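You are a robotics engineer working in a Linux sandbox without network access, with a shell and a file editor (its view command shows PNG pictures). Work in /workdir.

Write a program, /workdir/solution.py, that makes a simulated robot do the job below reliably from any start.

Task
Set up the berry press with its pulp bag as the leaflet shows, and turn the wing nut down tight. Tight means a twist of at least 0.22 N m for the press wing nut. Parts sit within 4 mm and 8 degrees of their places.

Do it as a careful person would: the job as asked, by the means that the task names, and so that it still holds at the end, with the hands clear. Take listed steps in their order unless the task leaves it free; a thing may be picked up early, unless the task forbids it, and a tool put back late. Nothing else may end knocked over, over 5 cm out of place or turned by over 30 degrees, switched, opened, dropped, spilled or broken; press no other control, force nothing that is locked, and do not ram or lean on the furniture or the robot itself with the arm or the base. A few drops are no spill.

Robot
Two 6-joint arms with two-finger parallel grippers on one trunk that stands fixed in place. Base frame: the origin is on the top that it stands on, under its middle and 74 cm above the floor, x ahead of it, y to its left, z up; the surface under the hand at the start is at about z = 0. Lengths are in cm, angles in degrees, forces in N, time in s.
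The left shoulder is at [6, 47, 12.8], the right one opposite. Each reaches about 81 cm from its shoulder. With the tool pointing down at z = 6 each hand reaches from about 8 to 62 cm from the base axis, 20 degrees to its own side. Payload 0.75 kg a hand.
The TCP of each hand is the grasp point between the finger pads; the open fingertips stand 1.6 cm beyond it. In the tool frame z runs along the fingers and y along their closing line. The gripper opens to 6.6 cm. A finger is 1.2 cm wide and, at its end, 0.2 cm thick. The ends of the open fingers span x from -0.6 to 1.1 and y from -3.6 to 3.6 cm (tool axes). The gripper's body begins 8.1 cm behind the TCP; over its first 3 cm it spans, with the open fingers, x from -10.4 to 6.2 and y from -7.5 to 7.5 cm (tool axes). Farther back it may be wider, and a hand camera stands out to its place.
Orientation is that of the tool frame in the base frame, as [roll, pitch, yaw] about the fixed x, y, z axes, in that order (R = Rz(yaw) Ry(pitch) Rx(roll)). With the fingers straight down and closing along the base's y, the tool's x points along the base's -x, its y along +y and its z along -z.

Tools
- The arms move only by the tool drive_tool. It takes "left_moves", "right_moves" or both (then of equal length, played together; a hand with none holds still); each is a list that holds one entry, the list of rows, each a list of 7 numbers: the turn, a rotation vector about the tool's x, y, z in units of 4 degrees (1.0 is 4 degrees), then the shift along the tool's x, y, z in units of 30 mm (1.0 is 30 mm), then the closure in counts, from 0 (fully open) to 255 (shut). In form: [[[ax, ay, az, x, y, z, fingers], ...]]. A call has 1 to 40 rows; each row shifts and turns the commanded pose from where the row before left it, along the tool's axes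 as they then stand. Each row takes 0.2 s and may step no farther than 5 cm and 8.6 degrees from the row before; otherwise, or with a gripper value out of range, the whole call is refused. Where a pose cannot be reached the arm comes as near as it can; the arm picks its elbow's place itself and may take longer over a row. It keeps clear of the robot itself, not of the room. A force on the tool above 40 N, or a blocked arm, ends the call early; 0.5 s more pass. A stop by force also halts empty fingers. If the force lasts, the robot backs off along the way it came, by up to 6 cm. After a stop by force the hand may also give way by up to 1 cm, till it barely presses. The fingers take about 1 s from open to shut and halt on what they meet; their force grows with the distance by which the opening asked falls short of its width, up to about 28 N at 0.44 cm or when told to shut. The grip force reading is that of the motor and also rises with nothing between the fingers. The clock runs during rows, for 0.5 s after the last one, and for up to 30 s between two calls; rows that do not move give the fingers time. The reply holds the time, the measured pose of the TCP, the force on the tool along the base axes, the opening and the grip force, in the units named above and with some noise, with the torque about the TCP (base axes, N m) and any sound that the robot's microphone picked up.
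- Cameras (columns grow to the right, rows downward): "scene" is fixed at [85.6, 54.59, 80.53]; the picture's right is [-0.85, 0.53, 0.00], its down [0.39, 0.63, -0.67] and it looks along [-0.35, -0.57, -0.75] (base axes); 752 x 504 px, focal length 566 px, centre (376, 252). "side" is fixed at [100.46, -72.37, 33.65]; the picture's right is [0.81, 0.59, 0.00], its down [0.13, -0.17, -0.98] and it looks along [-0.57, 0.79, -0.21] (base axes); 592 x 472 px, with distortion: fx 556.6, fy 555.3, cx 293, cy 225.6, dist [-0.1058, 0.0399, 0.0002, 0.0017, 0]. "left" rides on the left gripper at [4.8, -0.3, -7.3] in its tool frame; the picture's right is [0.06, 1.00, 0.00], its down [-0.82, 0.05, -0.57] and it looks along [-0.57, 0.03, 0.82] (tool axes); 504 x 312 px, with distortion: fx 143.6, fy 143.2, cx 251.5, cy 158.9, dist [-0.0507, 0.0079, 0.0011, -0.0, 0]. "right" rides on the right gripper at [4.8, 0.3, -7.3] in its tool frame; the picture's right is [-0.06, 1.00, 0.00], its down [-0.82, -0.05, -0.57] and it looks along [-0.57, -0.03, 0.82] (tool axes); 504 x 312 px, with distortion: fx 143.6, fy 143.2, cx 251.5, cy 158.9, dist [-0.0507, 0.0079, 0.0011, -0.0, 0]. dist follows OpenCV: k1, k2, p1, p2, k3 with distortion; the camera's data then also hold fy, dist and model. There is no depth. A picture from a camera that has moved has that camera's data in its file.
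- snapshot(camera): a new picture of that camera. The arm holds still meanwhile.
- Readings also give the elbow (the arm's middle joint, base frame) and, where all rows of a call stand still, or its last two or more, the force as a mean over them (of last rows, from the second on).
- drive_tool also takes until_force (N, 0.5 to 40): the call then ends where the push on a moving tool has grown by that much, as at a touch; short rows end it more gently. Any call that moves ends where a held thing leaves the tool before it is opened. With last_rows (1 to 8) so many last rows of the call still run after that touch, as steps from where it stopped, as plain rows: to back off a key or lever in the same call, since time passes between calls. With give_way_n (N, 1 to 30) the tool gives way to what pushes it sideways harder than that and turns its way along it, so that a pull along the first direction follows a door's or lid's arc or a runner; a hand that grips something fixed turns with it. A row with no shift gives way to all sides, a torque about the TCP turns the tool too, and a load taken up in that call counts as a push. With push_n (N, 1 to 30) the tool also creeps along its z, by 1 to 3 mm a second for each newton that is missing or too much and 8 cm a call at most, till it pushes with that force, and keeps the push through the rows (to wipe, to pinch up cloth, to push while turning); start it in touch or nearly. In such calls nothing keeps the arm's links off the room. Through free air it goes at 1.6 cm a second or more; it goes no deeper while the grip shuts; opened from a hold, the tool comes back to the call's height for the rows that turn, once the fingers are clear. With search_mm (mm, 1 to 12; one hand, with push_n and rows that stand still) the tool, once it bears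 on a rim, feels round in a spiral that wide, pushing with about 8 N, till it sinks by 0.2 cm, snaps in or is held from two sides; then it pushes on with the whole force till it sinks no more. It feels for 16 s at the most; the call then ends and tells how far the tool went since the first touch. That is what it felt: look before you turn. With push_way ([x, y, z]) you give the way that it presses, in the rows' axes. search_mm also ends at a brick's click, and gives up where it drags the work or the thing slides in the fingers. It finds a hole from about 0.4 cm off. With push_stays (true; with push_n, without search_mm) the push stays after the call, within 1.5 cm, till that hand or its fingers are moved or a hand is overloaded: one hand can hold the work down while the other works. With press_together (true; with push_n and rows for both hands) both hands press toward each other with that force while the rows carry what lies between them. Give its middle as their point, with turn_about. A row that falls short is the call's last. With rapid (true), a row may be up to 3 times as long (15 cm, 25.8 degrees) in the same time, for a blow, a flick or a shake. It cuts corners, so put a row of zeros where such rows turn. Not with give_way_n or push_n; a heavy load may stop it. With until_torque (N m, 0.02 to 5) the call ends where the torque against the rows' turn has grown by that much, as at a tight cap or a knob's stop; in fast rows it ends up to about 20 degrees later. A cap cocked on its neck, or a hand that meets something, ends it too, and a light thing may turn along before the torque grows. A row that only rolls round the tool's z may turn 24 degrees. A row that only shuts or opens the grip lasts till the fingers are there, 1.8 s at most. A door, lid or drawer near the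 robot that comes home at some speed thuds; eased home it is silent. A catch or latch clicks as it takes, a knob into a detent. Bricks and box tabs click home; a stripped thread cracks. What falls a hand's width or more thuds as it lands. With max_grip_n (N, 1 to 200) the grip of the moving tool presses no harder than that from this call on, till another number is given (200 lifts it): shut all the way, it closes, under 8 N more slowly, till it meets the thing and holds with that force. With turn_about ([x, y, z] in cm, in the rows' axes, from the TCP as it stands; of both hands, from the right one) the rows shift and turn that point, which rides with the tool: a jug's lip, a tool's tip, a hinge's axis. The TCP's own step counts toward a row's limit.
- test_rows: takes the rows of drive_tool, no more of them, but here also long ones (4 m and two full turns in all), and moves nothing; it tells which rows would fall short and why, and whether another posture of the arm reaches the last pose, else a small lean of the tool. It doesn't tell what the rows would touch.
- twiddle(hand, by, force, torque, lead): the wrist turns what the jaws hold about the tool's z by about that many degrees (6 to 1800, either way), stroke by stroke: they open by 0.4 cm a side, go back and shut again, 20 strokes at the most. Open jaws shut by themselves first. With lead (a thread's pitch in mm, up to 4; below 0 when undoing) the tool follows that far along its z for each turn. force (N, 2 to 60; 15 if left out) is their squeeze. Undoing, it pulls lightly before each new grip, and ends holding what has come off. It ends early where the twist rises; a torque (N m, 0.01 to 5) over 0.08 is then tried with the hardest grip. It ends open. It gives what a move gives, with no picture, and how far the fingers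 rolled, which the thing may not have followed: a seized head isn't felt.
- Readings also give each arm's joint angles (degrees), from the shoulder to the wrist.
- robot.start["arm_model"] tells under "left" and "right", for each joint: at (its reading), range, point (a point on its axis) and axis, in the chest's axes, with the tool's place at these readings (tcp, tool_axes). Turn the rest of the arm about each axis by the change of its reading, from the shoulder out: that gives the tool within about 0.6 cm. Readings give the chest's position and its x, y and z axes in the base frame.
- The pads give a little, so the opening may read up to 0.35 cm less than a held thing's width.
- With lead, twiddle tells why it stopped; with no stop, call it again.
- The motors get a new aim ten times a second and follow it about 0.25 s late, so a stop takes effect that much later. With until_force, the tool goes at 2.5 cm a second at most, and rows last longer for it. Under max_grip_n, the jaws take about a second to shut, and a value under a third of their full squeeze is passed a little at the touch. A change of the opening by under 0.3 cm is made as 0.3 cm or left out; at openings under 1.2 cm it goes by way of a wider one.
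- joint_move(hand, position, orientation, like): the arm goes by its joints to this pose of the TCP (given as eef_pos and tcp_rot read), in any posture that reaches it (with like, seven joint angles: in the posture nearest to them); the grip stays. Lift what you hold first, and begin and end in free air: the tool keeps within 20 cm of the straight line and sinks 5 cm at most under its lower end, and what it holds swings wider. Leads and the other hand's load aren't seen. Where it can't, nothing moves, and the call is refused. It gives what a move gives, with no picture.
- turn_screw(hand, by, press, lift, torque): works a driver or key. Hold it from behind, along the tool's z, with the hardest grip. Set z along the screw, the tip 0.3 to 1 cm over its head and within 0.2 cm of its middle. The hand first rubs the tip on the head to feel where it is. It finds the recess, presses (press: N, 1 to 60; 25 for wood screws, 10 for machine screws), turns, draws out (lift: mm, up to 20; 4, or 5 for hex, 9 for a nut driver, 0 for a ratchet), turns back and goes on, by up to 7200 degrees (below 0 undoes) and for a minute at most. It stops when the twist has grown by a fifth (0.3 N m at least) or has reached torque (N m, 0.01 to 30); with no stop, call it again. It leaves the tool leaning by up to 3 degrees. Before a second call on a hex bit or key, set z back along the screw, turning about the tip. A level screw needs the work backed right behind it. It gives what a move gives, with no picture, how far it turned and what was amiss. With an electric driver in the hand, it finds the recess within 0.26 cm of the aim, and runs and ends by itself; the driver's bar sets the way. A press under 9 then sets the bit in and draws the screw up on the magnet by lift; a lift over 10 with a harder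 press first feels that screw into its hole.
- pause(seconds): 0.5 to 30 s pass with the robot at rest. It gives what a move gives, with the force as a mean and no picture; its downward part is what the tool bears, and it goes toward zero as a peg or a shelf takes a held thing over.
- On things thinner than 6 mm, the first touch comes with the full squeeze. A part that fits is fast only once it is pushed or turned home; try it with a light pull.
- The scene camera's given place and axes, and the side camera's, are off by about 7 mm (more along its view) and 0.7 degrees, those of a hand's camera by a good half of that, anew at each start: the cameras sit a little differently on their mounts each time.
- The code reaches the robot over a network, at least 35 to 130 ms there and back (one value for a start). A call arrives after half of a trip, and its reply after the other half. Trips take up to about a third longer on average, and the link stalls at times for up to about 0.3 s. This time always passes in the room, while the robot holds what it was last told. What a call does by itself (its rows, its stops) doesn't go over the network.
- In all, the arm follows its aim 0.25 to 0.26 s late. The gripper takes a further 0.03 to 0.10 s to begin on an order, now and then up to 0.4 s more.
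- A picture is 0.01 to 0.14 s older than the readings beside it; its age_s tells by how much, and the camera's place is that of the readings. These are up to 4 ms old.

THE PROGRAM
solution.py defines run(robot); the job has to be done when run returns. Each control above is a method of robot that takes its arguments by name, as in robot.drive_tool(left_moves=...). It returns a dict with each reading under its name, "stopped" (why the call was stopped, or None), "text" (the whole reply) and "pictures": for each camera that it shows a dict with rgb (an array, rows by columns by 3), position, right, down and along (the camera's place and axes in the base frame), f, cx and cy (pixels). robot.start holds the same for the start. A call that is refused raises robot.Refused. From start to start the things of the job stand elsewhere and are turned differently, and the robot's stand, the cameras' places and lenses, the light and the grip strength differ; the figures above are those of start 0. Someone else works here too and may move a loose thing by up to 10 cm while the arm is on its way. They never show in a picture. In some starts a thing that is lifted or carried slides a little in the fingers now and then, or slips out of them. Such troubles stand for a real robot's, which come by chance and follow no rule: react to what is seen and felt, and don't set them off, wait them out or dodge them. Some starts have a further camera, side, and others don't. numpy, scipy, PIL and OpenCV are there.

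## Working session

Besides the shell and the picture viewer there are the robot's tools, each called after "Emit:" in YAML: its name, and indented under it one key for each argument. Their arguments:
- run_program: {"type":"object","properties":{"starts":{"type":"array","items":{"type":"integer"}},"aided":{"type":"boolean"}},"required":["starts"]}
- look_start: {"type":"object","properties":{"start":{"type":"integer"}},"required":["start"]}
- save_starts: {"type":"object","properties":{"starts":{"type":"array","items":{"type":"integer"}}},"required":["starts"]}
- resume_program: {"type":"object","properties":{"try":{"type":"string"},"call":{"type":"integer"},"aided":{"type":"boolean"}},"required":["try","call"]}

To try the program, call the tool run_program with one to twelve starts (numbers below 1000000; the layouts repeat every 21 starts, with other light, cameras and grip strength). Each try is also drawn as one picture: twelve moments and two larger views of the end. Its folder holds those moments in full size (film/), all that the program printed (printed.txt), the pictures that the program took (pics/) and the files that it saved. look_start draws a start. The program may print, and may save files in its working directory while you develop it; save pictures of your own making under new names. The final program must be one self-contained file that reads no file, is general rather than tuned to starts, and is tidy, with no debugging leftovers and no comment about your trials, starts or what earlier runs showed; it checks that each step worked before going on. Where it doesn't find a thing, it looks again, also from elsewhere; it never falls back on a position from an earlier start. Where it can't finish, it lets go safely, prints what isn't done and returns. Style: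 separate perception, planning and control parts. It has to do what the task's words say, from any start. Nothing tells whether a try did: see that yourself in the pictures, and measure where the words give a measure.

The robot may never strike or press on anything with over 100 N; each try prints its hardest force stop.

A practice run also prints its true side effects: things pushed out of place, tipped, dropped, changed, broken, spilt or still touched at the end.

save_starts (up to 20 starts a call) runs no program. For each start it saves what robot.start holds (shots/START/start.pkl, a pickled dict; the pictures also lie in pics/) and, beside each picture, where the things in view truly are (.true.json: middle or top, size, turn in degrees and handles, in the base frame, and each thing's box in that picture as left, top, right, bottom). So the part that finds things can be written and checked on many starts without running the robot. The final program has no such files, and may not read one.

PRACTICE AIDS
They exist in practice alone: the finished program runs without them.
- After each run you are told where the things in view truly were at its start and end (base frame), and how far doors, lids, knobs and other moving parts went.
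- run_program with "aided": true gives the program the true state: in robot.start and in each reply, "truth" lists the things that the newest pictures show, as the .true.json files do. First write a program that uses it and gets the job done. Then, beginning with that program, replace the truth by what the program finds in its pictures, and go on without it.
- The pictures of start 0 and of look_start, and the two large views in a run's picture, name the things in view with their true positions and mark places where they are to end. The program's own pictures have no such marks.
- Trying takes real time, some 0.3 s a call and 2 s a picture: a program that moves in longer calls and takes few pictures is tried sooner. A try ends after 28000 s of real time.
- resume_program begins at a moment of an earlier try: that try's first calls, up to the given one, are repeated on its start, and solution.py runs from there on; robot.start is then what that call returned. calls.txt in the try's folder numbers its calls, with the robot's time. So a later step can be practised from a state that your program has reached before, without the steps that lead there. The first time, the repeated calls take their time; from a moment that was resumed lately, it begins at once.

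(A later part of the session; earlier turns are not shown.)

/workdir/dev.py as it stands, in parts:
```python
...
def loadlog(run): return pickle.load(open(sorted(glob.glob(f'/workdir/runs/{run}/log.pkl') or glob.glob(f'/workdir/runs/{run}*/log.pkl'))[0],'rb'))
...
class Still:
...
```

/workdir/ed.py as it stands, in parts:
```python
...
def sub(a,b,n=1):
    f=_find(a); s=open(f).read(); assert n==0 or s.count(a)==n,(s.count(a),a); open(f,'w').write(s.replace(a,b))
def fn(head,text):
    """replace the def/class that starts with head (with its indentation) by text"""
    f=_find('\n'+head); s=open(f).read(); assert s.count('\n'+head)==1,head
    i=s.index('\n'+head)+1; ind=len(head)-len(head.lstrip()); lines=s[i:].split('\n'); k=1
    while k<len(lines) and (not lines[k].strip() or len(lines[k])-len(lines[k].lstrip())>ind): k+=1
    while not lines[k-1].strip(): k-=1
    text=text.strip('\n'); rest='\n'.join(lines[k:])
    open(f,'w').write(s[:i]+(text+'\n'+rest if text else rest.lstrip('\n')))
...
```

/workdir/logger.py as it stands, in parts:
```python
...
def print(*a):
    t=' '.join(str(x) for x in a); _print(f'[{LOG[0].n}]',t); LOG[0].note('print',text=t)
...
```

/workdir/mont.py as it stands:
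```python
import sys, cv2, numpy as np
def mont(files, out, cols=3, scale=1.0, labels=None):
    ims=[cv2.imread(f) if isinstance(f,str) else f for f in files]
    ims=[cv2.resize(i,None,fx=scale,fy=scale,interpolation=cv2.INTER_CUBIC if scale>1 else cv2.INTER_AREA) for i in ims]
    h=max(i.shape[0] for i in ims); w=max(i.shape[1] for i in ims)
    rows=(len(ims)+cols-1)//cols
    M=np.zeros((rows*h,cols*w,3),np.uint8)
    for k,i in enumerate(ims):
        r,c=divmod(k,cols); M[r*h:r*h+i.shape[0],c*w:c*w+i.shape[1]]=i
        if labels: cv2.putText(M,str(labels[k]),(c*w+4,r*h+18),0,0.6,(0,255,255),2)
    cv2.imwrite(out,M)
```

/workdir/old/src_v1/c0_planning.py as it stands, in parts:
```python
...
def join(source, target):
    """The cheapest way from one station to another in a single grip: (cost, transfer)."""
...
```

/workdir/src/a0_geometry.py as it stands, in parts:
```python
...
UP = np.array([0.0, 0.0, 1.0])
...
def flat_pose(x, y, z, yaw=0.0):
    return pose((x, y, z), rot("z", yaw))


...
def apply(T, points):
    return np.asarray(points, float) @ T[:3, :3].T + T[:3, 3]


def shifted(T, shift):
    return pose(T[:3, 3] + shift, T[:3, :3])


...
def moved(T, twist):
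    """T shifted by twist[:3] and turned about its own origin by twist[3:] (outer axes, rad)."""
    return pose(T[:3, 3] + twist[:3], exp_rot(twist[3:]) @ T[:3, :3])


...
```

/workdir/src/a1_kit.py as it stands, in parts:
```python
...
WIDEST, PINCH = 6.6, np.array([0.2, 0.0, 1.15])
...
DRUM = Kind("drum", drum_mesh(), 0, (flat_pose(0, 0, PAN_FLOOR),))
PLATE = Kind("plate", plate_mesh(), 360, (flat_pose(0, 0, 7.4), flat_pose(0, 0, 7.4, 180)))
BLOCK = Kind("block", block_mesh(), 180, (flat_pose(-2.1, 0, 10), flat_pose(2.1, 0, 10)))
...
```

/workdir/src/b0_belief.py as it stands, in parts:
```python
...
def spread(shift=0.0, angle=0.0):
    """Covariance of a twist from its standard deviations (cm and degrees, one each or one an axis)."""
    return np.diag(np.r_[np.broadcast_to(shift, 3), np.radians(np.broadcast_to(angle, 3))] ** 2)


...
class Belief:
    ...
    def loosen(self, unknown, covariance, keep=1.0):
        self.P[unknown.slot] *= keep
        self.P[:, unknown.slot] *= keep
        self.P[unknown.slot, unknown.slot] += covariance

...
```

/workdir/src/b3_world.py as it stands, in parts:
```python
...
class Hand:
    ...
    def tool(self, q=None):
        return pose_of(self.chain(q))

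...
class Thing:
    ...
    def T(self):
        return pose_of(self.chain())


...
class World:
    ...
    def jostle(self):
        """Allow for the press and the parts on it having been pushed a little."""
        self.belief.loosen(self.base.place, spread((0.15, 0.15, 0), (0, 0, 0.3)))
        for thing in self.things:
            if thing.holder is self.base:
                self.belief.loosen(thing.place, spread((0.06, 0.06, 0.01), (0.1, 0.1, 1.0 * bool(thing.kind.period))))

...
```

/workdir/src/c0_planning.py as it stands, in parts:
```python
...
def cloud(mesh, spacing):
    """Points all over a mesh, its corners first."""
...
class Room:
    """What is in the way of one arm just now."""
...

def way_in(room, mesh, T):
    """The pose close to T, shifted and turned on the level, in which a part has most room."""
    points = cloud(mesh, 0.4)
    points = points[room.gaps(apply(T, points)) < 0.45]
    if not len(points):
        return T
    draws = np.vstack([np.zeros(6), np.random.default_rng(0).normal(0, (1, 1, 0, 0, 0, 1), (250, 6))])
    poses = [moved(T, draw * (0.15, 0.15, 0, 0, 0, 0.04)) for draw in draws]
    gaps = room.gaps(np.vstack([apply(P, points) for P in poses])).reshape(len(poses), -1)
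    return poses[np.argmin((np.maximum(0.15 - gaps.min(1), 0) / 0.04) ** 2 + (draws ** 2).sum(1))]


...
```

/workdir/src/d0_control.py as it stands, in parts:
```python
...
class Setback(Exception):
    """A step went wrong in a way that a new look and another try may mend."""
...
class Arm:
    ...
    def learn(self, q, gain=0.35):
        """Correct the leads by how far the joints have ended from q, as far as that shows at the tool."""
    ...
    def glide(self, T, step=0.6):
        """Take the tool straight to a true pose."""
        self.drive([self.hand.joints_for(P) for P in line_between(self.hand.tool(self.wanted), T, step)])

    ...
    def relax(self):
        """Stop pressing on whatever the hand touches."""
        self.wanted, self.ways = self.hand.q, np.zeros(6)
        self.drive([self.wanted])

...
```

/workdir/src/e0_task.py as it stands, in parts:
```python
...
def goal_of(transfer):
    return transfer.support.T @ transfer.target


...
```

```bash
cd /workdir && cat src/d0_control.py src/e0_task.py
```

```text
# =============================================================================
# Control: servoing an arm whose joints sag and stick
# =============================================================================

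SHUT = 255


class Setback(Exception):
    """A step went wrong in a way that a new look and another try may mend."""


def sag(q):
    """How far the arm's own weight turns each joint (degrees)."""
    s, c = np.sin(np.radians(q)), np.cos(np.radians(q))
    level, steep = np.sin(np.radians(q[1] + q[2])), -np.cos(np.radians(q[1] + q[2]))
    hand = level * c[4] - steep * s[4] * c[3]
    return np.array([0, 0.17 * c[1] + 0.85 * s[1] + 0.45 * level + 0.2 * hand, 0.75 * level + 0.2 * hand,
                     -0.5 * level * s[4] * s[3], 0.5 * (level * c[4] * c[3] - steep * s[4]), 0])


class Arm:
    """Each joint is aimed beyond where it is wanted, by a learned lead for either way of turning."""

    FRICTION = np.array([0.22, 0.72, 0.48, 0.2, 0.15, 0.36])

    def __init__(self, robot, world, side):
        self.robot, self.world, self.side, self.hand = robot, world, side, world.hands[side]
        self.leads, self.ways = np.outer((-1, 1), self.FRICTION), np.zeros(6)
        self.wanted, self.aim, self.closure, self.unloaded = self.hand.q, None, 0, None

    def aim_for(self, q):
        self.ways = np.clip(self.ways + 7 * (q - self.wanted), -1, 1)
        self.wanted = q
        lead = self.leads.mean(0) + self.ways * (self.leads[1] - self.leads[0]) / 2
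        return self.hand.linkage.forward(q - sag(q) + lead)

    def synchronise(self):
        """Set the robot's commanded pose, from which all rows count, to where the arm is."""
        self.wanted, self.ways = self.hand.q, np.zeros(6)
        aim = self.aim_for(self.wanted)
        self.world.take(self.robot.joint_move(
            hand=self.side, position=aim[:3, 3].tolist(), like=self.hand.angles,
            orientation=Rotation.from_matrix(aim[:3, :3]).as_euler("xyz", degrees=True).tolist()))
        self.aim = aim

    def drive(self, path, **options):
        """Pass through wanted joint angles, a row for each."""
        if self.aim is None:
            self.synchronise()
        rows = []
        for q in path:
            for aim in line_between(self.aim, self.aim_for(q), 4.8, 8.4):
                step = twist_between(SAME, inv(self.aim) @ aim)
                rows.append(np.r_[np.degrees(step[3:]) / 4, step[:3] / 3, self.closure].round(6).tolist())
                self.aim = aim
        for first in range(0, len(rows), 40):
            reply = self.robot.drive_tool(**{self.side + "_moves": [rows[first:first + 40]]}, **options)
            self.world.take(reply)
            if reply["stopped"]:
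                self.aim, self.leads = None, np.outer((-1, 1), self.FRICTION)
            if "left the tool" in str(reply["stopped"]) or self.closure == SHUT and self.hand.width < 0.25:
                self.world.lose(self.hand)
                raise Setback(f"the {self.side} hand is empty")
            if reply["stopped"]:
                raise Setback(f"the {self.side} arm met something")

    def learn(self, q, gain=0.35):
        """Correct the leads by how far the joints have ended from q, as far as that shows at the tool."""
        error = self.hand.q - q
        J = self.hand.linkage.jacobian(q) * np.repeat((1, 6), 3)[:, None]
        telling = J.T @ np.linalg.solve(J @ J.T + 0.1 ** 2 * np.eye(6), J @ error)
        self.leads -= gain * telling * (0.65 + np.outer((-0.35, 0.35), self.ways))
        half = np.clip((self.leads[1] - self.leads[0]) / 2, 0.5 * self.FRICTION, 1.4 * self.FRICTION)
        self.leads = np.clip(self.leads.mean(0), -1.5, 1.5) + np.outer((-1, 1), half)
        self.wanted = self.wanted + telling

    def travel(self, q):
        """Go to a posture by a clear route."""
        stops = Room(self.world, self.hand).route(self.hand.q, q, self.hand.width)
        if stops is None:
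            raise Setback(f"the {self.side} arm has no clear route")
        legs = [(a, b) for a, b in zip(stops, stops[1:]) if not np.allclose(a, b)]
        self.drive([q for leg in legs for q in joint_line(*leg, 2.2, eased=True)])

    def glide(self, T, step=0.6):
        """Take the tool straight to a true pose."""
        self.drive([self.hand.joints_for(P) for P in line_between(self.hand.tool(self.wanted), T, step)])

    def settle(self, T, point=PINCH, tolerance=0.08):
        """In free air, correct the tool until a point of it is where it would be with the tool at T."""
        leads = self.leads.copy()
        for attempt in range(10):
            miss = np.linalg.norm((apply(self.hand.tool(), point) - apply(T, point)) * (1, 1, 0.6))
            if miss < tolerance * 1.07 ** attempt:
                break
            if attempt >= 4 and miss > 0.4:
                self.leads = leads
                self.relax()
                raise Setback(f"the {self.side} hand is blocked")
            self.learn(self.wanted)
            self.glide(T)

    def bring(self, thing, T, tolerance):
        """Take a held part straight to a pose."""
        self.glide(T @ inv(thing.place.T))
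        self.settle(T @ inv(thing.place.T), thing.place.T[:3, 3], tolerance)

    def back_away(self):
        self.glide(shifted(backed_off(self.hand.tool(), BACK_OFF / 2), BACK_OFF / 2 * UP))

    def is_ready(self):
        return np.abs(self.hand.q - ready_posture(self.hand)).max() < 4

    def relax(self):
        """Stop pressing on whatever the hand touches."""
        self.wanted, self.ways = self.hand.q, np.zeros(6)
        self.drive([self.wanted])

    def descend(self, T):
        """Lower the tool onto a pose, keeping it on its line, until it is there or something holds it up."""
        start = wanted = height = self.hand.tool()[2, 3] - T[2, 3]
        stalls = 0
        while height > 0.12 and stalls < 2:
            wanted = max(wanted - (0.25 if min(start - height, height) < 1.0 else 0.7), height - 0.7)
            self.learn(self.hand.joints_for(shifted(T, height * UP)))
            self.glide(shifted(T, wanted * UP), 0.4)
            before, height = height, self.hand.tool()[2, 3] - T[2, 3]
            stalls = stalls + 1 if before - height < 0.05 and height - wanted > 0.4 else 0
        return height

    def open(self, width):
        loaded, self.closure = self.closure == SHUT, round(SHUT * max(1 - width / WIDEST, 0))
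        self.drive([self.wanted])
        if loaded:
            self.leads = self.unloaded

    def close(self, force):
        self.closure, self.unloaded = SHUT, self.leads.copy()
        self.drive([self.wanted] * 2, max_grip_n=force)


# =============================================================================
# Task: the leaflet's steps
# =============================================================================

SNUG, FIRM = 0.3, 0.42
ARRIVED, SEATED, ASKEW = (0.25, 0.22, 3.5, 3), (0.36, 0.27, 4, 5), (1.5, 0.3, 5, 25)
NUDGES = [np.zeros(3)] * 2 + [rot("z", 137 * k)[:, 0] * (0.12 + 0.02 * k) for k in range(9)]


def misfit(kind, T, seat):
    """How far a part at T is from a seat: on the level and in height (cm), tilted and turned (degrees)."""
    off = inv(seat) @ T
    shift = apply(off, kind.mesh.centre) - kind.mesh.centre
    spin = wrap(yaw_of(off), kind.period) if kind.period else 0.0
    return np.abs([np.hypot(*shift[:2]), shift[2], tilt_of(off), spin])


def goal_of(transfer):
    return transfer.support.T @ transfer.target


def is_at_target(transfer, tolerance):
    return (misfit(transfer.thing.kind, transfer.thing.T, goal_of(transfer)) < tolerance).all()


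def has_slid(transfer):
    slide = transfer.thing.place.T @ transfer.grip.tool
    return np.greater(gap_between(pose(PINCH), slide @ pose(PINCH)), (0.4, 9)).any()


class Job:
    def __init__(self, robot):
        self.world = World(robot)
        self.arms = {hand: Arm(robot, self.world, side) for side, hand in self.world.hands.items()}
        self.tight = False

    def calibrate(self):
        world = self.world
        for hand, arm in self.arms.items():
            arm.drive(joint_line(hand.q, ready_posture(hand), 2.2, eased=True))
            world.find_fingers(hand, world.view(arm.side))
            for width in (1.5, 4.0, WIDEST):
                arm.open(width)
                world.match([world.view(arm.side)], [hand], MEDIUM)

    def views(self, arm):
        return [self.world.view(camera) for camera in (arm.side, *self.world.stands)]

    def look(self, arm, blurs=MEDIUM):
        return self.world.update(self.views(arm), blurs)

    def survey(self):
        """Check that the loose things are where they were, and search for those that aren't."""
        world = self.world
        views = [world.view(camera) for camera in (*world.stands, *world.hands)]
        for thing, match in world.update(views, MEDIUM).items():
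            thing.known = match >= SEEN - 0.1 or thing.holder is not None or not thing.kind.seats
        for thing in world.things:
            if not thing.known:
                world.find(thing, views)

    def seat_of(self, thing, tolerance=SEATED):
        """The seat in which a part sits, or None."""
        T = inv(self.world.base.T) @ thing.T
        if thing.kind is NUT:
            seats = [flat_pose(0, 0, np.clip(T[2, 3], NUT_HOME, THREAD_TOP), yaw_of(T))]
        else:
            seats = thing.kind.seats
        fitting = [seat for seat in seats if (misfit(thing.kind, T, seat) < tolerance).all()]
        return fitting[0] if thing.known and fitting else None

    def free_seats(self, kind):
        taken = [id(self.seat_of(thing)) for thing in self.world.all(kind) if thing.holder not in self.arms]
        return [seat for seat in kind.seats if id(seat) not in taken]

    def grasp(self, transfer):
        """Close a hand on a part, looking at it on the way in."""
        world, thing, hand, arm = self.world, transfer.thing, transfer.hand, self.arms[transfer.hand]
        thing.place.T = thing.place.T @ transfer.twin

        def approach(back):
            return backed_off(thing.T @ skewed(transfer.grip.tool, transfer.skew), back)

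        arm.open(transfer.opening)
        arm.travel(hand.joints_for(approach(BACK_OFF)))
        if not world.confirm(thing, self.views(arm)):
            raise Setback(f"the {thing.kind.name} isn't where it was")
        arm.glide(approach(2.0))
        arm.settle(approach(2.0), tolerance=0.15)
        world.update([world.view(arm.side)])
        arm.glide(approach(0.0), 0.4)
        arm.settle(approach(0.0), tolerance=0.1)
        arm.close(thing.kind.squeeze)
        if not -0.5 < hand.width - transfer.grip.width < 0.5 + abs(transfer.skew) / 25:
            raise Setback(f"the fingers closed badly on the {thing.kind.name}")
        holds = [inv(hand.tool()) @ swung(thing.T, apply(hand.tool(), PINCH), yielded)
                 for yielded in np.linspace(transfer.skew, 0, 1 + abs(transfer.skew) // 7)]
        world.put(thing, holds[0], spread(0.2, 3), hand)
        world.find_in_hand(thing, [world.view(arm.side)], holds)

    def move(self, transfer):
        """Take a part to its target. One that is only askew there is slid into line without being lifted."""
        self.grasp(transfer)
        if is_at_target(transfer, ASKEW):
            self.align(transfer)
        else:
            self.lift(transfer.thing)
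            transfer = self.carry(transfer)
            self.lower(transfer)
        self.release(transfer)

    def lift(self, thing):
        arm = self.arms[thing.holder]
        arm.glide(shifted(arm.hand.tool(), rise_from(self.world, thing.kind, thing.T) * UP))
        self.world.find_in_hand(thing, self.views(arm))

    def carry(self, transfer):
        """Bring a held part over its target, planning anew where it slides. Returns the transfer that got it there."""
        world, thing = self.world, transfer.thing
        for _ in range(6):
            arm = self.arms[transfer.hand]
            if not has_slid(transfer):
                rise = 0 if transfer.sequel else rise_from(world, thing.kind, goal_of(transfer))
                arm.travel(arm.hand.joints_for(shifted(goal_of(transfer), rise * UP) @ inv(thing.place.T)))
                world.find_in_hand(thing, self.views(arm))
            if has_slid(transfer):
                transfer = self.plan([thing])
            elif transfer.sequel:
                transfer = transfer.sequel
                self.grasp(transfer)
                arm.open(arm.hand.width + 1.0)
                arm.glide(backed_off(arm.hand.tool()))
                arm.travel(ready_posture(arm.hand))
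                world.find_in_hand(thing, self.views(self.arms[transfer.hand]))
            else:
                return transfer
        raise Setback(f"the {thing.kind.name} keeps sliding in the fingers")

    def lower(self, transfer):
        """Lower a held part onto its target. Where it catches, lift it a little, look and aim anew."""
        world, thing, arm = self.world, transfer.thing, self.arms[transfer.hand]
        height = top = rise_from(world, thing.kind, goal_of(transfer)) - 1.0
        arm.bring(thing, shifted(goal_of(transfer), (top + 0.3) * UP), 0.12)
        self.look(arm)
        for nudge in NUDGES:
            ahead = max(height - 0.9, 0.2) * UP
            entry = way_in(Room(world, arm.hand, thing), thing.mesh, shifted(goal_of(transfer), ahead))
            entry = shifted(entry, nudge - ahead)
            arm.bring(thing, shifted(entry, height * UP), 0.05)
            if arm.descend(entry @ inv(thing.place.T)) < 0.25:
                self.align(transfer)
            world.jostle()
            world.find_in_hand(thing, self.views(arm))
            if is_at_target(transfer, ARRIVED):
                return
            height = min(max(thing.T[2, 3] - goal_of(transfer)[2, 3], 0) + 0.5, top + 1)
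        raise Setback(f"the {thing.kind.name} doesn't go down")

    def align(self, transfer):
        thing = transfer.thing
        goal = min(alike(thing.kind, goal_of(transfer)), key=lambda T: gap_between(T, thing.T)[1])
        self.arms[transfer.hand].bring(thing, shifted(goal, 0.05 * UP), 0.07)

    def release(self, transfer):
        world, thing, arm = self.world, transfer.thing, self.arms[transfer.hand]
        arm.open(arm.hand.width + 0.7)
        if transfer.support is world.base:
            world.put(thing, transfer.target @ inv(poise(thing.kind)), spread(0.2, 3), world.base)
        else:
            world.put_on_table(thing, goal_of(transfer), 0.3, 4)
        world.jostle()
        arm.back_away()
        self.look(arm)

    def plan(self, things, whim=0.0, direct=True):
        """The best transfer for one of some like parts."""
        planners = [TransferPlanner(self.world, thing, self.free_seats(thing.kind), whim) for thing in things]
        transfers = [planner.solve(direct) for planner in planners]
        if direct and not any(transfer and transfer.cost < 7 + whim for transfer in transfers):
            transfers += [planner.solve_in_air() for planner in planners]
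        if not any(transfers):
            raise Setback(f"the {things[0].kind.name} is out of reach")
        return min(filter(None, transfers), key=lambda transfer: transfer.cost)

    def stroke(self, arm, fork, idle):
        """Turn the nut until the hand's roll runs out or the nut is tight. Returns the twist reached."""
        world, hand, nut, roll = self.world, arm.hand, fork.nut, fork.entry()
        arm.drive(joint_line(arm.wanted, hand.joints_for(fork.tool(roll, fork.BACK)), 2.0, eased=True))
        arm.settle(fork.tool(roll, fork.BACK), tolerance=0.2)
        arm.glide(fork.tool(roll))
        arm.settle(fork.tool(roll), tolerance=0.15)
        gap = (inv(world.base.T) @ nut.T)[2, 3] - NUT_HOME
        twists = [0.0, 0.0]
        while roll < fork.LAST_ROLL and np.mean(twists[-2:]) < FIRM and np.sum(np.greater(twists, SNUG)) < 8:
            step = 2 if twists[-1] > 0.12 else 6 if gap < 0.22 else 28
            arm.learn(arm.wanted + (hand.q - arm.wanted) * np.eye(6)[5], 0.2)
            rolls = np.linspace(roll, min(roll + step, fork.LAST_ROLL), 3 + step // 12)[1:]
            arm.drive([hand.joints_for(fork.tool(roll)) for roll in rolls])
            roll = rolls[-1]
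            idle.append(hand.twist)
            twists.append(hand.twist - np.median(idle))
        arm.glide(fork.tool(roll - 15))
        arm.glide(fork.tool(roll - 15, fork.BACK))
        turned_by = max(roll - fork.SLACK - fork.entry(), 0)
        nut.place.T = nut.place.T @ flat_pose(0, 0, -PITCH * turned_by / 360, -turned_by)
        world.belief.loosen(nut.place, spread(0.05, (1, 1, 12)))
        world.jostle()
        self.look(arm)
        return np.sort(twists)[-2:].mean()

    def tighten(self):
        fork, idle = Fork(self.world), []
        arm = self.arms[fork.hand]
        arm.open(fork.OPENING)
        arm.travel(fork.hand.joints_for(fork.tool(fork.entry(), fork.BACK)))
        self.look(arm)
        for _ in range(20):
            if self.stroke(arm, fork, idle) > SNUG:
                self.tight = True
                return

    def recover(self):
        """After a setback: put down what is held and bring both hands back."""
        for hand, arm in self.arms.items():
            thing = self.world.held_by(hand)
            if thing:
                with suppress(Setback):
                    self.lift(thing)
                    transfer = self.carry(self.plan([thing], direct=False))
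                    self.lower(transfer)
                    self.release(transfer)
            elif not arm.is_ready():
                with suppress(Setback):
                    arm.open(hand.width + 0.7 * (arm.closure == SHUT))
                    arm.back_away()

    def withdraw(self):
        for hand, arm in self.arms.items():
            if not arm.is_ready():
                arm.travel(ready_posture(hand))
                arm.open(WIDEST)

    def undone(self):
        return [thing for kind in STEPS for thing in self.world.all(kind) if self.seat_of(thing) is None]

    def work(self):
        """Follow the leaflet, always taking up the first step that isn't done."""
        tries = Counter()
        while not self.tight:
            loose = self.undone()
            kind = loose[0].kind if loose else None
            tries[kind] += 1
            if tries[kind] > 8:
                return
            try:
                if loose:
                    things = [thing for thing in loose if thing.kind is kind]
                    self.move(self.plan(things, 0.2 * max(tries[kind] - 3, 0)))
                else:
                    self.tighten()
            except Setback as setback:
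                print("Setback:", setback)
                self.recover()
            self.withdraw()
            self.survey()


def run(robot):
    pass
```

```bash
cd /workdir && cat build.py logger.py exlib.py ex10.py dev.py ed.py t1.py tl.py tr.py show.py raw.py
```

```text
import sys,glob
s=''.join(open(f).read() for f in sorted(glob.glob('src/*.py')))
if 'final' not in sys.argv:
    for f in sys.argv[1:]: s+='\n\n'+open(f).read()
    s+=open('logger.py').read()
compile(s,'solution.py','exec'); open('solution.py','w').write(s)


class Logged:
    """Development only: records every call and reply."""
    def __init__(s,robot):
        s._r=robot; s.start=robot.start; s.Refused=robot.Refused; s._log=[]; s.n=-1; s.truth=[]; s._add('start',{},robot.start)
    def _add(s,name,k,r):
        d={a:b for a,b in r.items() if a not in('pictures','text')}; s.n+=1; d['n']=s.n
        if r.get('stopped') or 'sound' in str(r.get('text')) or 'hear' in str(r.get('text')): d['text']=r['text']
        if r.get('truth'): s.truth=r['truth']
        if name not in('snapshot','start'): d.pop('truth',None)
        d['pictures']={c:{a:(b if a!='rgb' else cv2.imencode('.jpg',b,[cv2.IMWRITE_JPEG_QUALITY,90,cv2.IMWRITE_JPEG_SAMPLING_FACTOR,cv2.IMWRITE_JPEG_SAMPLING_FACTOR_444])[1]) for a,b in p.items()} for c,p in r.get('pictures',{}).items()}
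        s._log.append((name,k,d))
    def note(s,tag,**k): s._log.append(('note',tag,dict(k,n=s.n)))
    def __getattr__(s,name):
        def call(**k):
            r=getattr(s._r,name)(**k); s._add(name,k,r); return r
        return call
    def save(s):
        import pickle
        pickle.dump(s._log,open('log.pkl','wb'))
_run=run; _print=print; LOG=[None]
def print(*a):
    t=' '.join(str(x) for x in a); _print(f'[{LOG[0].n}]',t); LOG[0].note('print',text=t)
def say(*a): LOG[0].note('print',text=' '.join(str(x) for x in a))
def _hook(cls,name,after=None,before=None):
    f=getattr(cls,name)
    def g(self,*a,**k):
        if before: before(self,*a,**k)
        r=f(self,*a,**k)
        if after: after(self,r,*a,**k)
        return r
    setattr(cls,name,g)
def _view(w,v,camera): v.n=LOG[0].n; v.camera=camera
def _update(w,m,views,*a,**k):
    LOG[0].note('look',views=[(v.n,v.camera,v.T) for v in views],things=[(t.T,t.known,getattr(t.holder,'side',None),m.get(t)) for t in w.things],hands={s:(h.tool(),h.width) for s,h in w.hands.items()})
def _drive(a,r,*x,**k):
    LOG[0].note('drive',side=a.side,want=a.hand.tool(a.wanted),tool=a.hand.tool(),leads=a.leads.copy(),held=[t.T for t in a.world.things if t.holder is a.hand])
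_hook(World,'view',_view); _hook(World,'update',_update); _hook(Arm,'drive',_drive)
for _n in [n for n in vars(Job) if n in ('grasp','carry','survey','recover','release','lower','tighten')]:
    _hook(Job,_n,before=lambda s,*a,_n=_n,**k: say(_n,*[x.kind.name for x in a[:2] if isinstance(x,Thing)],*[f'{x.thing.kind.name} {x.hand.side} cost {x.cost:.1f} skew {x.skew} {x.support.kind.name}{" AIR"*bool(x.sequel)} lean {180-tilt_of(x.target@x.grip.tool):.0f}' for x in a if isinstance(x,Transfer)]))
_hook(Job,'stroke',lambda j,r,*a: say('stroke',round(r,2),'z',round(apply(inv(j.world.base.T),a[1].nut.T[:3,3])[2],2)))
def run(robot):
    np.set_printoptions(precision=2,suppress=True,linewidth=190,legacy='1.25')
    LOG[0]=robot=Logged(robot)
    try: _run(robot)
    except Exception as e:
        import traceback
        print('CRASH',repr(e)[:300],[f'{f.name}:{f.lineno}' for f in traceback.extract_tb(e.__traceback__) if f.name!='g'][-5:])
    finally: robot.save()
import collections; NAMES=collections.defaultdict(str,{'berry press base':'base','drain grate':'grate','berry pulp bag':'bag','slatted press drum':'drum','half-round press plate':'plate','press block':'block','press yoke':'yoke','thrust ring':'ring','press wing nut':'nut','leaflet':'leaflet','project board':'board'})
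def true_survey(job,robot):
    w=job.world; v=w.view('scene'); truth=robot.truth; used=set()
    for t in w.things:
        for k,u in enumerate(truth):
            if NAMES[u['name']]==t.kind.name and k not in used:
                used.add(k); R=rot('z',u['yaw']); T=pose(np.array(u['centre'])-R@t.mesh.centre,R)
                if t is w.board: T[2,3]=.9; w.put(t,T,spread((2,2,0),(0,0,2)))
                elif t is w.leaflet: w.put(t,w.board.T@pose((0,16.4,0)),spread((1,1,0),(0,0,2)))
                elif T[2,3]>3: w.put(t,T,spread(.3,2))
                else: w.put_on_table(t,at_rest(t.mesh,T,w.board.T),1.5,8)
                break
    w.look(*w.stands,blurs=COARSE); w.look('left',blurs=COARSE); w.look('right',blurs=COARSE)
def true_find(w,t,views):
    us=[u for u in w.robot.truth if NAMES[u['name']]==t.kind.name]
    if not us: print('  not in view',t.kind.name); t.known=True; return
    u=min(us,key=lambda u:-sum(np.linalg.norm(apply(o.T,o.mesh.centre)-u['centre']) for o in w.all(t.kind) if o is not t))
    R=rot('z',u['yaw']); T=pose(np.array(u['centre'])-R@t.mesh.centre,R); d=np.linalg.norm(T[:3,3]-t.T[:3,3])
    if d<.5: t.known=True; say('doubted',t.kind.name); return
    w.put(t,T,spread(.3,2)); print('  found',t.kind.name,apply(inv(w.base.T),u['centre']),'tilt',u['tilt'],'moved',round(d,1))
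    if u['tilt']>25: raise SystemError('tumbled')

def save_state(job,robot):
    import pickle
    w=job.world; H={None:None,w.base:'base',**{h:s for s,h in w.hands.items()}}
    pickle.dump((dict(robot.start),w.belief.saved(),[(H[t.holder],t.known) for t in w.things],w.balance,w.table,{a.side:({k:v for k,v in vars(a).items() if k not in('robot','world','hand')},{k:vars(a.hand)[k] for k in('read','width','q','angles')}) for a in job.arms.values()}),open('state.pkl','wb')); print('saved')
def load_state(robot,run):
    import pickle
    start,b,ts,bal,tab,arms=pickle.load(open(f'/workdir/runs/{run}/state.pkl','rb')); robot.start=start; robot._log.clear(); robot.n=-1; robot._add('start',{},start)
    job=Job(robot); w=job.world; w.belief.restore(b); w.balance,w.table=bal,tab
    for t,(h,k) in zip(w.things,ts): t.holder,t.known={None:None,'base':w.base,**w.hands}[h],k
    for a in job.arms.values(): vars(a).update(arms[a.side][0]); vars(a.hand).update(arms[a.side][1])
    return job
def run(robot):
    job=Job(robot); job.calibrate(); true_survey(job,robot); World.find=true_find
    job.work(); print('END',job.tight,[t.kind.name for t in job.undone()])
import json,glob,pickle,os,time,sys
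from mont import mont
for f in sorted(glob.glob('/workdir/src/*.py')): exec(compile(open(f).read(),f,'exec'))
np.set_printoptions(precision=2,suppress=True,linewidth=190,legacy='1.25')
import collections; NAMES=collections.defaultdict(str,{'berry press base':'base','drain grate':'grate','berry pulp bag':'bag','slatted press drum':'drum','half-round press plate':'plate','press block':'block','press yoke':'yoke','thrust ring':'ring','press wing nut':'nut','leaflet':'leaflet','project board':'board'})
def draw(view,bodies,scale=3,crop=None,col=(0,255,0),gain=1):
    im=cv2.resize(cv2.convertScaleAbs(view.rgb[:,:,::-1],alpha=gain),None,fx=scale,fy=scale,interpolation=cv2.INTER_CUBIC)
    for b in bodies:
        if not b.traced: continue
        o=Outline(view,b,bodies,spacing=max(1,5/scale),most=2000)
        for p in np.round((o.pixels+0.5)*scale-0.5).astype(int): im[p[1]:p[1]+1+(scale>2),p[0]:p[0]+1+(scale>2)]=col
    if crop is not None:
        x,y,w,h=[int(v*scale) for v in crop]; x=max(0,min(x,im.shape[1]-w)); y=max(0,min(y,im.shape[0]-h)); im=im[y:y+h,x:x+w]
    return im
def around(view,p,w,h=None):
    p=view.pixels(np.asarray(p,float)); h=h or w; return (p[0]-w/2,p[1]-h/2,w,h)
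def loadlog(run): return pickle.load(open(sorted(glob.glob(f'/workdir/runs/{run}/log.pkl') or glob.glob(f'/workdir/runs/{run}*/log.pkl'))[0],'rb'))
def pic(p):
    p=dict(p); p['rgb']=cv2.imdecode(p['rgb'],cv2.IMREAD_COLOR); return p
class Still:
    def __init__(s,n): s.start=pickle.load(open(f'shots/{n}/start.pkl','rb')); s.truth=json.load(open(f'shots/{n}/pics/000_scene.true.json'))['things']
    def snapshot(s,camera): return s.start
def error(thing,truth):
    c=apply(thing.T,thing.mesh.centre); ts=[t for t in truth if NAMES[t['name']]==thing.kind.name]
    if not ts: return None
    t=min(ts,key=lambda t:np.linalg.norm(c-t['centre'])); d=c-t['centre']
    if thing.kind is BASE: d[2]=thing.T[2,3]-.9
    return np.r_[d,wrap(yaw_of(thing.T)-t['yaw'],thing.kind.period) if thing.kind.period else 0,tilt_of(thing.T)-t['tilt']]
class Replay:
    """steps through a log; .pics(w) yields (index,camera) after feeding the replies to w"""
    def __init__(s,run):
        s.log=loadlog(run); s.start=dict(s.log[0][2]); s.start['pictures']={c:pic(p) for c,p in s.start['pictures'].items()}; s.now=dict(s.start['pictures'])
    def snapshot(s,camera): return {'pictures':s.now}
    def pics(s,w):
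        for i,(name,k,d) in enumerate(s.log):
            if name in('start','note'): continue
            if name=='snapshot': c=k['camera']; s.now[c]=pic(d['pictures'][c]); yield i,c
            elif 'left_eef_pos' in d: w.take(d)
def tw(T): t=twist_between(SAME,T); return np.r_[t[:3],np.degrees(t[3:])]
def sd(w,u): t=np.sqrt(np.diag(w.belief.P)[u.slot]); return np.r_[t[:3],np.degrees(t[3:])]
def put_truth(w,truth,noise=.3):
    used=set()
    for t in w.things:
        for k,u in enumerate(truth):
            if NAMES[u['name']]==t.kind.name and k not in used:
                used.add(k); R=rot('z',u['yaw']); T=pose(np.array(u['centre'])-R@t.mesh.centre,R)
                if t is w.board: T[2,3]=.9; w.put(t,T,spread((2,2,0),(0,0,2)))
                else: w.put_on_table(t,at_rest(t.mesh,T,w.board.T),1.5,8)
                break
def truth_world(n):
    r=Still(n); w=World(r); tr=list(r.truth)
    for c in ('side','left','right'):
        for u in json.load(open(f'shots/{n}/pics/000_{c}.true.json'))['things']:
            if not any(u['centre']==t['centre'] for t in tr): tr.append(u)
    put_truth(w,tr); w.leaflet.place.T=w.board.T@pose((0,16.4,0))
    for h in w.hands.values(): h.q=ready_posture(h)
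    B=flat_pose(*w.base.T[:3,3],yaw_of(w.board.T)); P,K=w.all(PLATE),w.all(BLOCK)
    if np.cos(np.radians(yaw_of(P[0].T)-yaw_of(B)))<np.cos(np.radians(yaw_of(P[1].T)-yaw_of(B))): P=P[::-1]
    return w,[(t,B@s) for t,s in [(w.all(GRATE)[0],flat_pose(0,0,2.8)),(w.all(BAG)[0],flat_pose(0,0,3.33)),(w.all(DRUM)[0],flat_pose(0,0,2.8)),(P[0],flat_pose(0,0,7.33)),(P[1],flat_pose(0,0,7.33,180)),(K[0],flat_pose(-2.1,0,9.9)),(K[1],flat_pose(2.1,0,9.9)),(w.all(YOKE)[0],flat_pose(0,0,11.9)),(w.all(RING)[0],flat_pose(0,0,14.35)),(w.all(NUT)[0],flat_pose(0,0,16,30))]]
import glob,re
def _find(t):
    fs=[f for f in sorted(glob.glob('/workdir/src/*.py')) if t in open(f).read()]
    assert len(fs)==1,(len(fs),t)
    return fs[0]
def sub(a,b,n=1):
    f=_find(a); s=open(f).read(); assert n==0 or s.count(a)==n,(s.count(a),a); open(f,'w').write(s.replace(a,b))
def fn(head,text):
    """replace the def/class that starts with head (with its indentation) by text"""
    f=_find('\n'+head); s=open(f).read(); assert s.count('\n'+head)==1,head
    i=s.index('\n'+head)+1; ind=len(head)-len(head.lstrip()); lines=s[i:].split('\n'); k=1
    while k<len(lines) and (not lines[k].strip() or len(lines[k])-len(lines[k].lstrip())>ind): k+=1
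    while not lines[k-1].strip(): k-=1
    text=text.strip('\n'); rest='\n'.join(lines[k:])
    open(f,'w').write(s[:i]+(text+'\n'+rest if text else rest.lstrip('\n')))
def before(head,text):
    f=_find('\n'+head); s=open(f).read(); assert s.count('\n'+head)==1,head
    i=s.index('\n'+head)+1; open(f,'w').write(s[:i]+text.strip('\n')+('\n\n' if head[0]==' ' else '\n\n\n')+s[i:])
from dev import *
cam=sys.argv[1]; ims=[]
for n in eval(sys.argv[2]):
    r=Still(n); w=World(r); t0=time.time(); v=w.view(cam)
    if not w.find_board(v): print(n,'no board'); continue
    v=w.view(cam); s=''; e0=error(w.board,r.truth)
    for t in w.things[1:]:
        ok=w.find(t,v); e=error(t,r.truth); s+=f' {t.kind.name[:3]} {w.last:.2f}'
        if not ok: s+='(MISS)'
        elif e is not None and (np.abs(e)>[2.5,2.5,1,8,20]).any(): s+=f'(WRONG {np.round(e).astype(int)})'
    print(n,f'{time.time()-t0:.1f}s',np.round(e0[[0,1,3]],1),s,flush=True)
    ims.append(draw(v,w.bodies(w.things),2,around(v,w.base.T[:3,3],480,380)))
mont(ims[:4],'tmp/a.png',2)
"""tl.py run from to : timeline"""
from dev import *
L=loadlog(sys.argv[1]); a,b=(int(sys.argv[2]),int(sys.argv[3])) if len(sys.argv)>3 else (0,0); opt=sys.argv[4] if len(sys.argv)>4 else ''
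KINDS=[t.kind for t in World(Still(0)).things]; truth=[]
class TT:
    def __init__(s,k,T): s.kind,s.mesh,s.T=k,k.mesh,T
for i,(name,k,d) in enumerate(L):
    if name!='note':
        if 'left_force' in d: last=d
        if d.get('truth') and (name=='start' or k['camera']=='scene'): truth=d['truth']
        if 'text' in d and (not b or a<=d['n']<=b): print(d['n'],'  >>',[l for l in d['text'].split('\n') if not l.startswith(('left','right','chest','time'))])
        continue
    if k=='print' and (not b or a<=d['n']<=b): print(d['n'],'#',d['text'])
    if not a<=d['n']<=b: continue
    if k=='drive':
        s=d['side']; e=apply(d['tool'],PINCH)-apply(d['want'],PINCH)
        print(d['n'],s[0],apply(d['tool'],PINCH) if not d['held'] else d['held'][0][:3,3],'lag',e,'F',np.round(last[s+'_force']).astype(int),'w',last[s+'_gripper_width'],*(['M',last[s+'_moment'],np.degrees(twist_between(d['want'],d['tool'])[3:])] if 'M' in opt else []))
    if k=='look':
        o=''
        for kind,(T,known,holder,m) in zip(KINDS,d['things']):
            if known and (holder or kind.name in opt): o+=f" {kind.name} {m and round(m,2)} {T[:3,3]} tilt {tilt_of(T):.1f}"+(f" err {error(TT(kind,T),truth)}" if truth and any(v[1]=='scene' for v in d['views']) else '')
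        print(d['n'],'LOOK',[v[1] for v in d['views']],o)
"""tr.py run [from to]: changes of the true poses in the press frame"""
from dev import *
L=loadlog(sys.argv[1]); a,b=(int(sys.argv[2]),int(sys.argv[3])) if len(sys.argv)>3 else (0,1e9); seen=[]; B=None
for name,k,d in L:
    if k=='print' and a<=d['n']<=b and not d['text'].startswith(('survey','carry')): print(d['n'],'#',d['text'][:70])
    if name=='note' or not d.get('truth'): continue
    T=d['truth']; base=[u for u in T if 'base' in u['name']]
    if not base: continue
    if B is None: yaw=[u for u in T if 'board' in u['name']][0]['yaw']; B0=np.array(base[0]['centre'])
    B=flat_pose(*base[0]['centre'][:2],.9,yaw); o=''
    for u in T:
        n=NAMES[u['name']]; c=apply(inv(B),u['centre']) if n!='base' else np.array(u['centre'])-B0; v=np.r_[c,wrap(u['yaw']-yaw,180)*(n in('plate','block','yoke','nut','base')),u['tilt']]
        if n in('board','leaflet','') or np.hypot(*c[:2])>7: continue
        if not any(m==n and (np.abs(v-x)<[.15,.15,.09,1.2,1.2]).all() for m,x in seen): seen=[(m,x) for m,x in seen if m!=n or np.linalg.norm((v-x)[:2])>1.5]+[(n,v)]; o+=f' {n} {np.round(c,2)} yaw {v[3]:.0f} tilt {v[4]:.0f};'
    if o and a<=d['n']<=b: print(d['n'],o)
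"""show.py run n,n,n [scale] [size]: overlays for the snapshots with these call numbers (n or n:camera = the next look from n on)"""
from dev import *
L=loadlog(sys.argv[1]); sc=float(sys.argv[3]) if len(sys.argv)>3 else 2; size=int(sys.argv[4]) if len(sys.argv)>4 else 240
KINDS=[t.kind for t in World(Still(0)).things]; calls={d['n']:d for name,k,d in L if name!='note'}; ims=[]; labels=[]
for a in sys.argv[2].split(','):
    n,_,cam=a.partition(':'); side='left'
    for name,k,d in L:
        if k=='drive': side=d['side']
        vs=[v for v in d['views'] if v[0]>=int(n) and (not cam or v[1].startswith(cam) or cam=='h' and v[1] in('left','right'))] if k=='look' else []
        if vs: break
    if not vs: continue
    n,c,T=vs[0]; v=View(pic(calls[n]['pictures'][c]),[T]); B=[Body(kind.mesh,[t[0]],kind is not BOARD) for kind,t in zip(KINDS,d['things']) if t[1]]
    for H,wd in d['hands'].values(): B+=[Body(PALM,[H],False)]+[Body(m,[H@pose((0,s*wd/2,0))],False) for s in (1,-1) for m in FINGERS[s]]
    if size==0: ims.append(draw(v,B,sc))
    elif c in d['hands']: ims.append(draw(v,B,sc,(252-size/2,max(0,120-size/2),size,size),gain=1.2))
    else: ims.append(draw(v,B,sc*1.5,around(v,d['hands'][side][0][:3,3]-2*UP,size/1.5),gain=1.2))
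    labels.append(f'{n} {c}')
mont(ims,'tmp/a.png',max(1,min(len(ims),int(1600/ims[0].shape[1]))),1.0,labels)
"""raw.py run n:cam,... what size scale [gain] [overlay]: crops round a thing"""
from dev import *
L=loadlog(sys.argv[1]); size=int(sys.argv[4]); sc=float(sys.argv[5]); gain=float(sys.argv[6]) if len(sys.argv)>6 else 1.2
KINDS=[t.kind for t in World(Still(0)).things]; calls={d['n']:d for name,k,d in L if name!='note'}; ims=[]; labels=[]
for a in sys.argv[2].split(','):
    n,_,cam=a.partition(':')
    for name,k,d in L:
        vs=[v for v in d['views'] if v[0]>=int(n) and (not cam or v[1].startswith(cam) or cam=='h' and v[1] in('left','right'))] if k=='look' else []
        if vs: break
    n,c,T=vs[0]; v=View(pic(calls[n]['pictures'][c]),[T]); j=[k.name for k in KINDS].index(sys.argv[3].rstrip('2'))+sys.argv[3].endswith('2'); s=2.2 if c in d['hands'] else 1
    B=[Body(kind.mesh,[t[0]],kind is not BOARD) for kind,t in zip(KINDS,d['things']) if t[1]] if len(sys.argv)>7 else []
    ims.append(cv2.resize(draw(v,B,sc/s,around(v,apply(d['things'][j][0],KINDS[j].mesh.centre),size*s),gain=gain),(int(size*sc),)*2)); labels.append(f'{n} {c}')
mont(ims,'tmp/a.png',max(1,min(len(ims),int(1600/ims[0].shape[1]))),1.0,labels)
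```

View /workdir/start0/pics/000_scene.png

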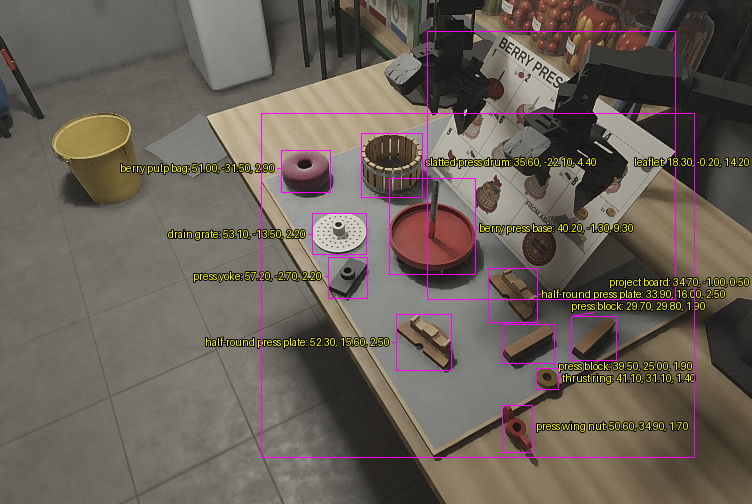

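```bash
cd /workdir && cp -r src old/src_ctx5 && cat > tmp/e.py <<'EOF'
import sys; sys.path.insert(0,'/workdir')
from ed import *
sub("self.belief.loosen(self.base.place, spread((0.15, 0.15, 0), (0, 0, 0.3)))","self.belief.loosen(self.base.place, spread((0.15, 0.15, 0)))")
fn("    def settle(self",'''
    def settle(self, T, point=PINCH, tolerance=0.08):
        """In free air, correct the tool until a point of it is where it would be with the tool at T."""
        leads, misses = self.leads.copy(), []
        for attempt in range(10):
            misses.append(np.linalg.norm((apply(self.hand.tool(), point) - apply(T, point)) * (1, 1, 0.6)))
            if misses[-1] < tolerance * 1.07 ** attempt:
                break
            if attempt >= 4 and min(misses[-4:]) > 0.4:
                self.leads = leads
                self.relax()
                raise Setback(f"the {self.side} hand is blocked")
            self.learn(self.wanted)
            self.glide(T)
''')
fn("def way_in(",'''
def way_in(room, mesh, T, height):
    """The pose close to T, shifted and turned on the level, to which a part comes down with most room."""
    points = np.vstack([cloud(mesh, 0.4) + rise * T[2, :3] for rise in np.arange(0.25, max(height, 0.3), 0.7)])
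    points = points[room.gaps(apply(T, points)) < 0.45]
    if not len(points):
        return T
    points = points[::len(points) // 1500 + 1]
    draws = np.vstack([np.zeros(6), np.random.default_rng(0).normal(0, (1, 1, 0, 0, 0, 1), (250, 6))])
    poses = [moved(T, draw * (0.15, 0.15, 0, 0, 0, 0.04)) for draw in draws]
    gaps = np.array([room.gaps(apply(P, points)).min() for P in poses])
    return poses[np.argmin((np.maximum(0.15 - gaps, 0) / 0.04) ** 2 + (draws ** 2).sum(1))]
''')
sub('''            ahead = max(height - 0.9, 0.2) * UP
            entry = way_in(Room(world, arm.hand, thing), thing.mesh, shifted(goal_of(transfer), ahead))
            entry = shifted(entry, nudge - ahead)
''','''            entry = shifted(way_in(Room(world, arm.hand, thing), thing.mesh, goal_of(transfer), height), nudge)
''')
sub("(flat_pose(0, 0, 7.4), flat_pose(0, 0, 7.4, 180))","(flat_pose(0, 0.06, 7.4), flat_pose(0, -0.06, 7.4, 180))")
EOF
python tmp/e.py; ls runs | tail -12; python tl.py 028_start7 | head -60
```

```text
023_start13
023_start2
024_start2
025_start2
026_start2
027_start1
027_start6
027_start8
028_start1
028_start3
028_start6
028_start7
23 # grasp grate right cost 0.7 skew 0 base lean 54
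43 # carry grate right cost 0.7 skew 0 base lean 54
47 # lower grate right cost 0.7 skew 0 base lean 54
93 # release grate right cost 0.7 skew 0 base lean 54
100 # survey
104 # grasp bag right cost 1.4 skew 0 base lean 34
122 # carry bag right cost 1.4 skew 0 base lean 34
126 # lower bag right cost 1.4 skew 0 base lean 34
173 # release bag right cost 1.4 skew 0 base lean 34
180 # survey
184 # grasp drum right cost 1.0 skew 0 base lean 45
189 #   found drum [-28.1   -1.11   3.69] tilt 0 moved 8.6
189 # Setback: the drum isn't where it was
189 # recover
193 # survey
197 # grasp drum right cost 1.0 skew 0 base lean 45
216 # carry drum right cost 1.0 skew 0 base lean 45
221 # lower drum right cost 1.0 skew 0 base lean 45
262 # release drum right cost 1.0 skew 0 base lean 45
269 # survey
273 # grasp plate left cost 1.8 skew 0 base lean 18
290 # carry plate left cost 1.8 skew 0 base lean 18
294 # lower plate left cost 1.8 skew 0 base lean 18
327 # release plate left cost 1.8 skew 0 base lean 18
335 # survey
339 # grasp plate left cost 4.3 skew 0 board lean 0
354 # carry plate left cost 4.3 skew 0 board lean 0
358 # lower plate left cost 4.3 skew 0 board lean 0
386 # release plate left cost 4.3 skew 0 board lean 0
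393 # survey
397 # grasp plate left cost 2.1 skew 0 base lean 45
413 # carry plate left cost 2.1 skew 0 base lean 45
417 # lower plate left cost 2.1 skew 0 base lean 45
459 # release plate left cost 2.1 skew 0 base lean 45
466 # survey
470 # grasp block left cost 1.4 skew 0 base lean 36
484 # carry block left cost 1.4 skew 0 base lean 36
489 # lower block left cost 1.4 skew 0 base lean 36
537 # release block left cost 1.4 skew 0 base lean 36
544 # survey
548 # grasp block left cost 6.3 skew 0 base AIR lean 55
566 # carry block left cost 6.3 skew 0 base AIR lean 55
570 # grasp block right cost 6.3 skew 0 base lean 45
593 # lower block right cost 6.3 skew 0 base lean 45
628 # release block right cost 6.3 skew 0 base lean 45
635 # survey
639 # grasp yoke left cost 0.9 skew 0 base lean 36
659 # carry yoke left cost 0.9 skew 0 base lean 36
663 # lower yoke left cost 0.9 skew 0 base lean 36
700 # release yoke left cost 0.9 skew 0 base lean 36
707 # survey
711 # grasp ring left cost 2.0 skew 0 base lean 72
726 # carry ring left cost 2.0 skew 0 base lean 72
730 # lower ring left cost 2.0 skew 0 base lean 72
754 # release ring left cost 2.0 skew 0 base lean 72
761 # survey
765 # grasp nut left cost 0.7 skew 0 base lean 36
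770 #   found nut [ 36.25 -10.36   0.33] tilt 90 moved 1.2
770 # CRASH SystemError('tumbled') ['work:1882', 'move:1727', 'grasp:1710', 'confirm:1061', 'true_find:1916']
```

```bash
cd /workdir && cat > mt.py <<'EOF'
"""mt.py run: low matches"""
from dev import *
KINDS=[t.kind for t in World(Still(0)).things]
for run in sys.argv[1:]:
    L=loadlog(run); M=collections.defaultdict(list)
    for name,k,d in L:
        if k=='look':
            for j,(kind,(T,known,holder,m)) in enumerate(zip(KINDS,d['things'])):
                if m is not None: M[kind.name+'2'*(j in(9,11))].append((round(m,2),d['n'],len(d['views'])))
    print(run,' '.join(f"{n}:{np.median([x[0] for x in v]):.2f}"+(str([x for x in sorted(v)[:3] if x[0]<.3]).replace(' ','') if min(v)[0]<.3 else '') for n,v in M.items()))
EOF
export OMP_NUM_THREADS=1 OPENBLAS_NUM_THREADS=1; python mt.py 027_start8 028_start1 028_start3 028_start6 028_start7
```

```text
027_start8 board:0.48[(0.17,114,1),(0.22,110,1),(0.24,23,1)] base:0.62[(0.12,576,1),(0.21,573,1)] leaflet:0.72 bag:0.56[(0.25,114,1),(0.28,248,3)] grate:0.54[(0.14,703,3)] drum:0.55 nut:0.66[(0.25,38,1)] ring:0.73[(0.16,576,1),(0.16,1032,3),(0.2,1079,3)] plate:0.63[(0.25,580,3)] plate2:0.64[(0.27,596,3),(0.27,611,3),(0.27,628,3)] block:0.71 block2:0.70 yoke:0.68[(0.29,628,3)]
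028_start1 board:0.47[(0.14,355,1),(0.2,262,1),(0.27,352,1)] base:0.64 leaflet:0.68 bag:0.49[(0.29,436,3)] grate:0.70 drum:0.53 nut:0.68[(0.14,355,1)] ring:0.70[(0.2,1062,3),(0.22,1045,3),(0.22,1111,3)] plate:0.64 plate2:0.62[(0.12,402,3)] block:0.71 block2:0.70 yoke:0.68
028_start3 board:0.52[(0.17,23,1),(0.26,113,1),(0.26,633,1)] base:0.65 leaflet:0.70 bag:0.63 grate:0.54[(0.23,185,1)] drum:0.54 nut:0.71 ring:0.72[(0.29,633,1),(0.29,1054,3)] plate:0.65 plate2:0.62 block:0.71[(0.05,113,1)] block2:0.70 yoke:0.69
028_start6 board:0.50[(0.26,324,1),(0.27,23,1),(0.27,106,1)] base:0.69[(0.28,35,1)] leaflet:0.61 bag:0.61 grate:0.71 drum:0.58 nut:0.78 ring:0.82 plate:0.73 plate2:0.73 block:0.69 block2:0.76 yoke:0.71
028_start7 board:0.48[(0.19,350,1),(0.2,722,1),(0.21,405,1)] base:0.65[(0.23,39,1),(0.27,32,1)] leaflet:0.56 bag:0.55[(0.29,262,3)] grate:0.58 drum:0.56[(0.14,189,3),(0.28,350,1)] nut:0.33[(0.01,477,1),(0.23,22,1),(0.23,644,3)] ring:0.73 plate:0.62[(0.23,39,1)] plate2:0.63[(0.26,700,3)] block:0.70 block2:0.73 yoke:0.72
```

```bash
cd /workdir && export OMP_NUM_THREADS=1 OPENBLAS_NUM_THREADS=1; python mt.py 027_start6 027_start1; python raw.py 027_start8 576:h,1030:h,1030:sc,1030:si ring 50 8 2.0 o
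```

```text
027_start6 board:0.49[(0.21,314,1),(0.25,106,1),(0.27,23,1)] base:0.68[(0.29,38,1)] leaflet:0.62 bag:0.58 grate:0.65 drum:0.58 nut:0.78 ring:0.80[(0.21,555,1),(0.24,552,1)] plate:0.67[(0.23,597,3),(0.28,602,3)] plate2:0.65 block:0.70 block2:0.71 yoke:0.70
027_start1 board:0.47[(0.13,401,1),(0.17,1099,1),(0.18,318,1)] base:0.64[(0.18,833,1)] leaflet:0.69 bag:0.51[(0.24,228,3),(0.25,847,3)] grate:0.69 drum:0.52 nut:0.69[(0.01,825,1),(0.09,401,1)] ring:0.71 plate:0.63[(0.28,609,1)] plate2:0.62[(0.28,609,1)] block:0.71[(0.09,833,1)] block2:0.72 yoke:0.70[(0.1,1415,3),(0.12,249,1),(0.18,243,1)]
```

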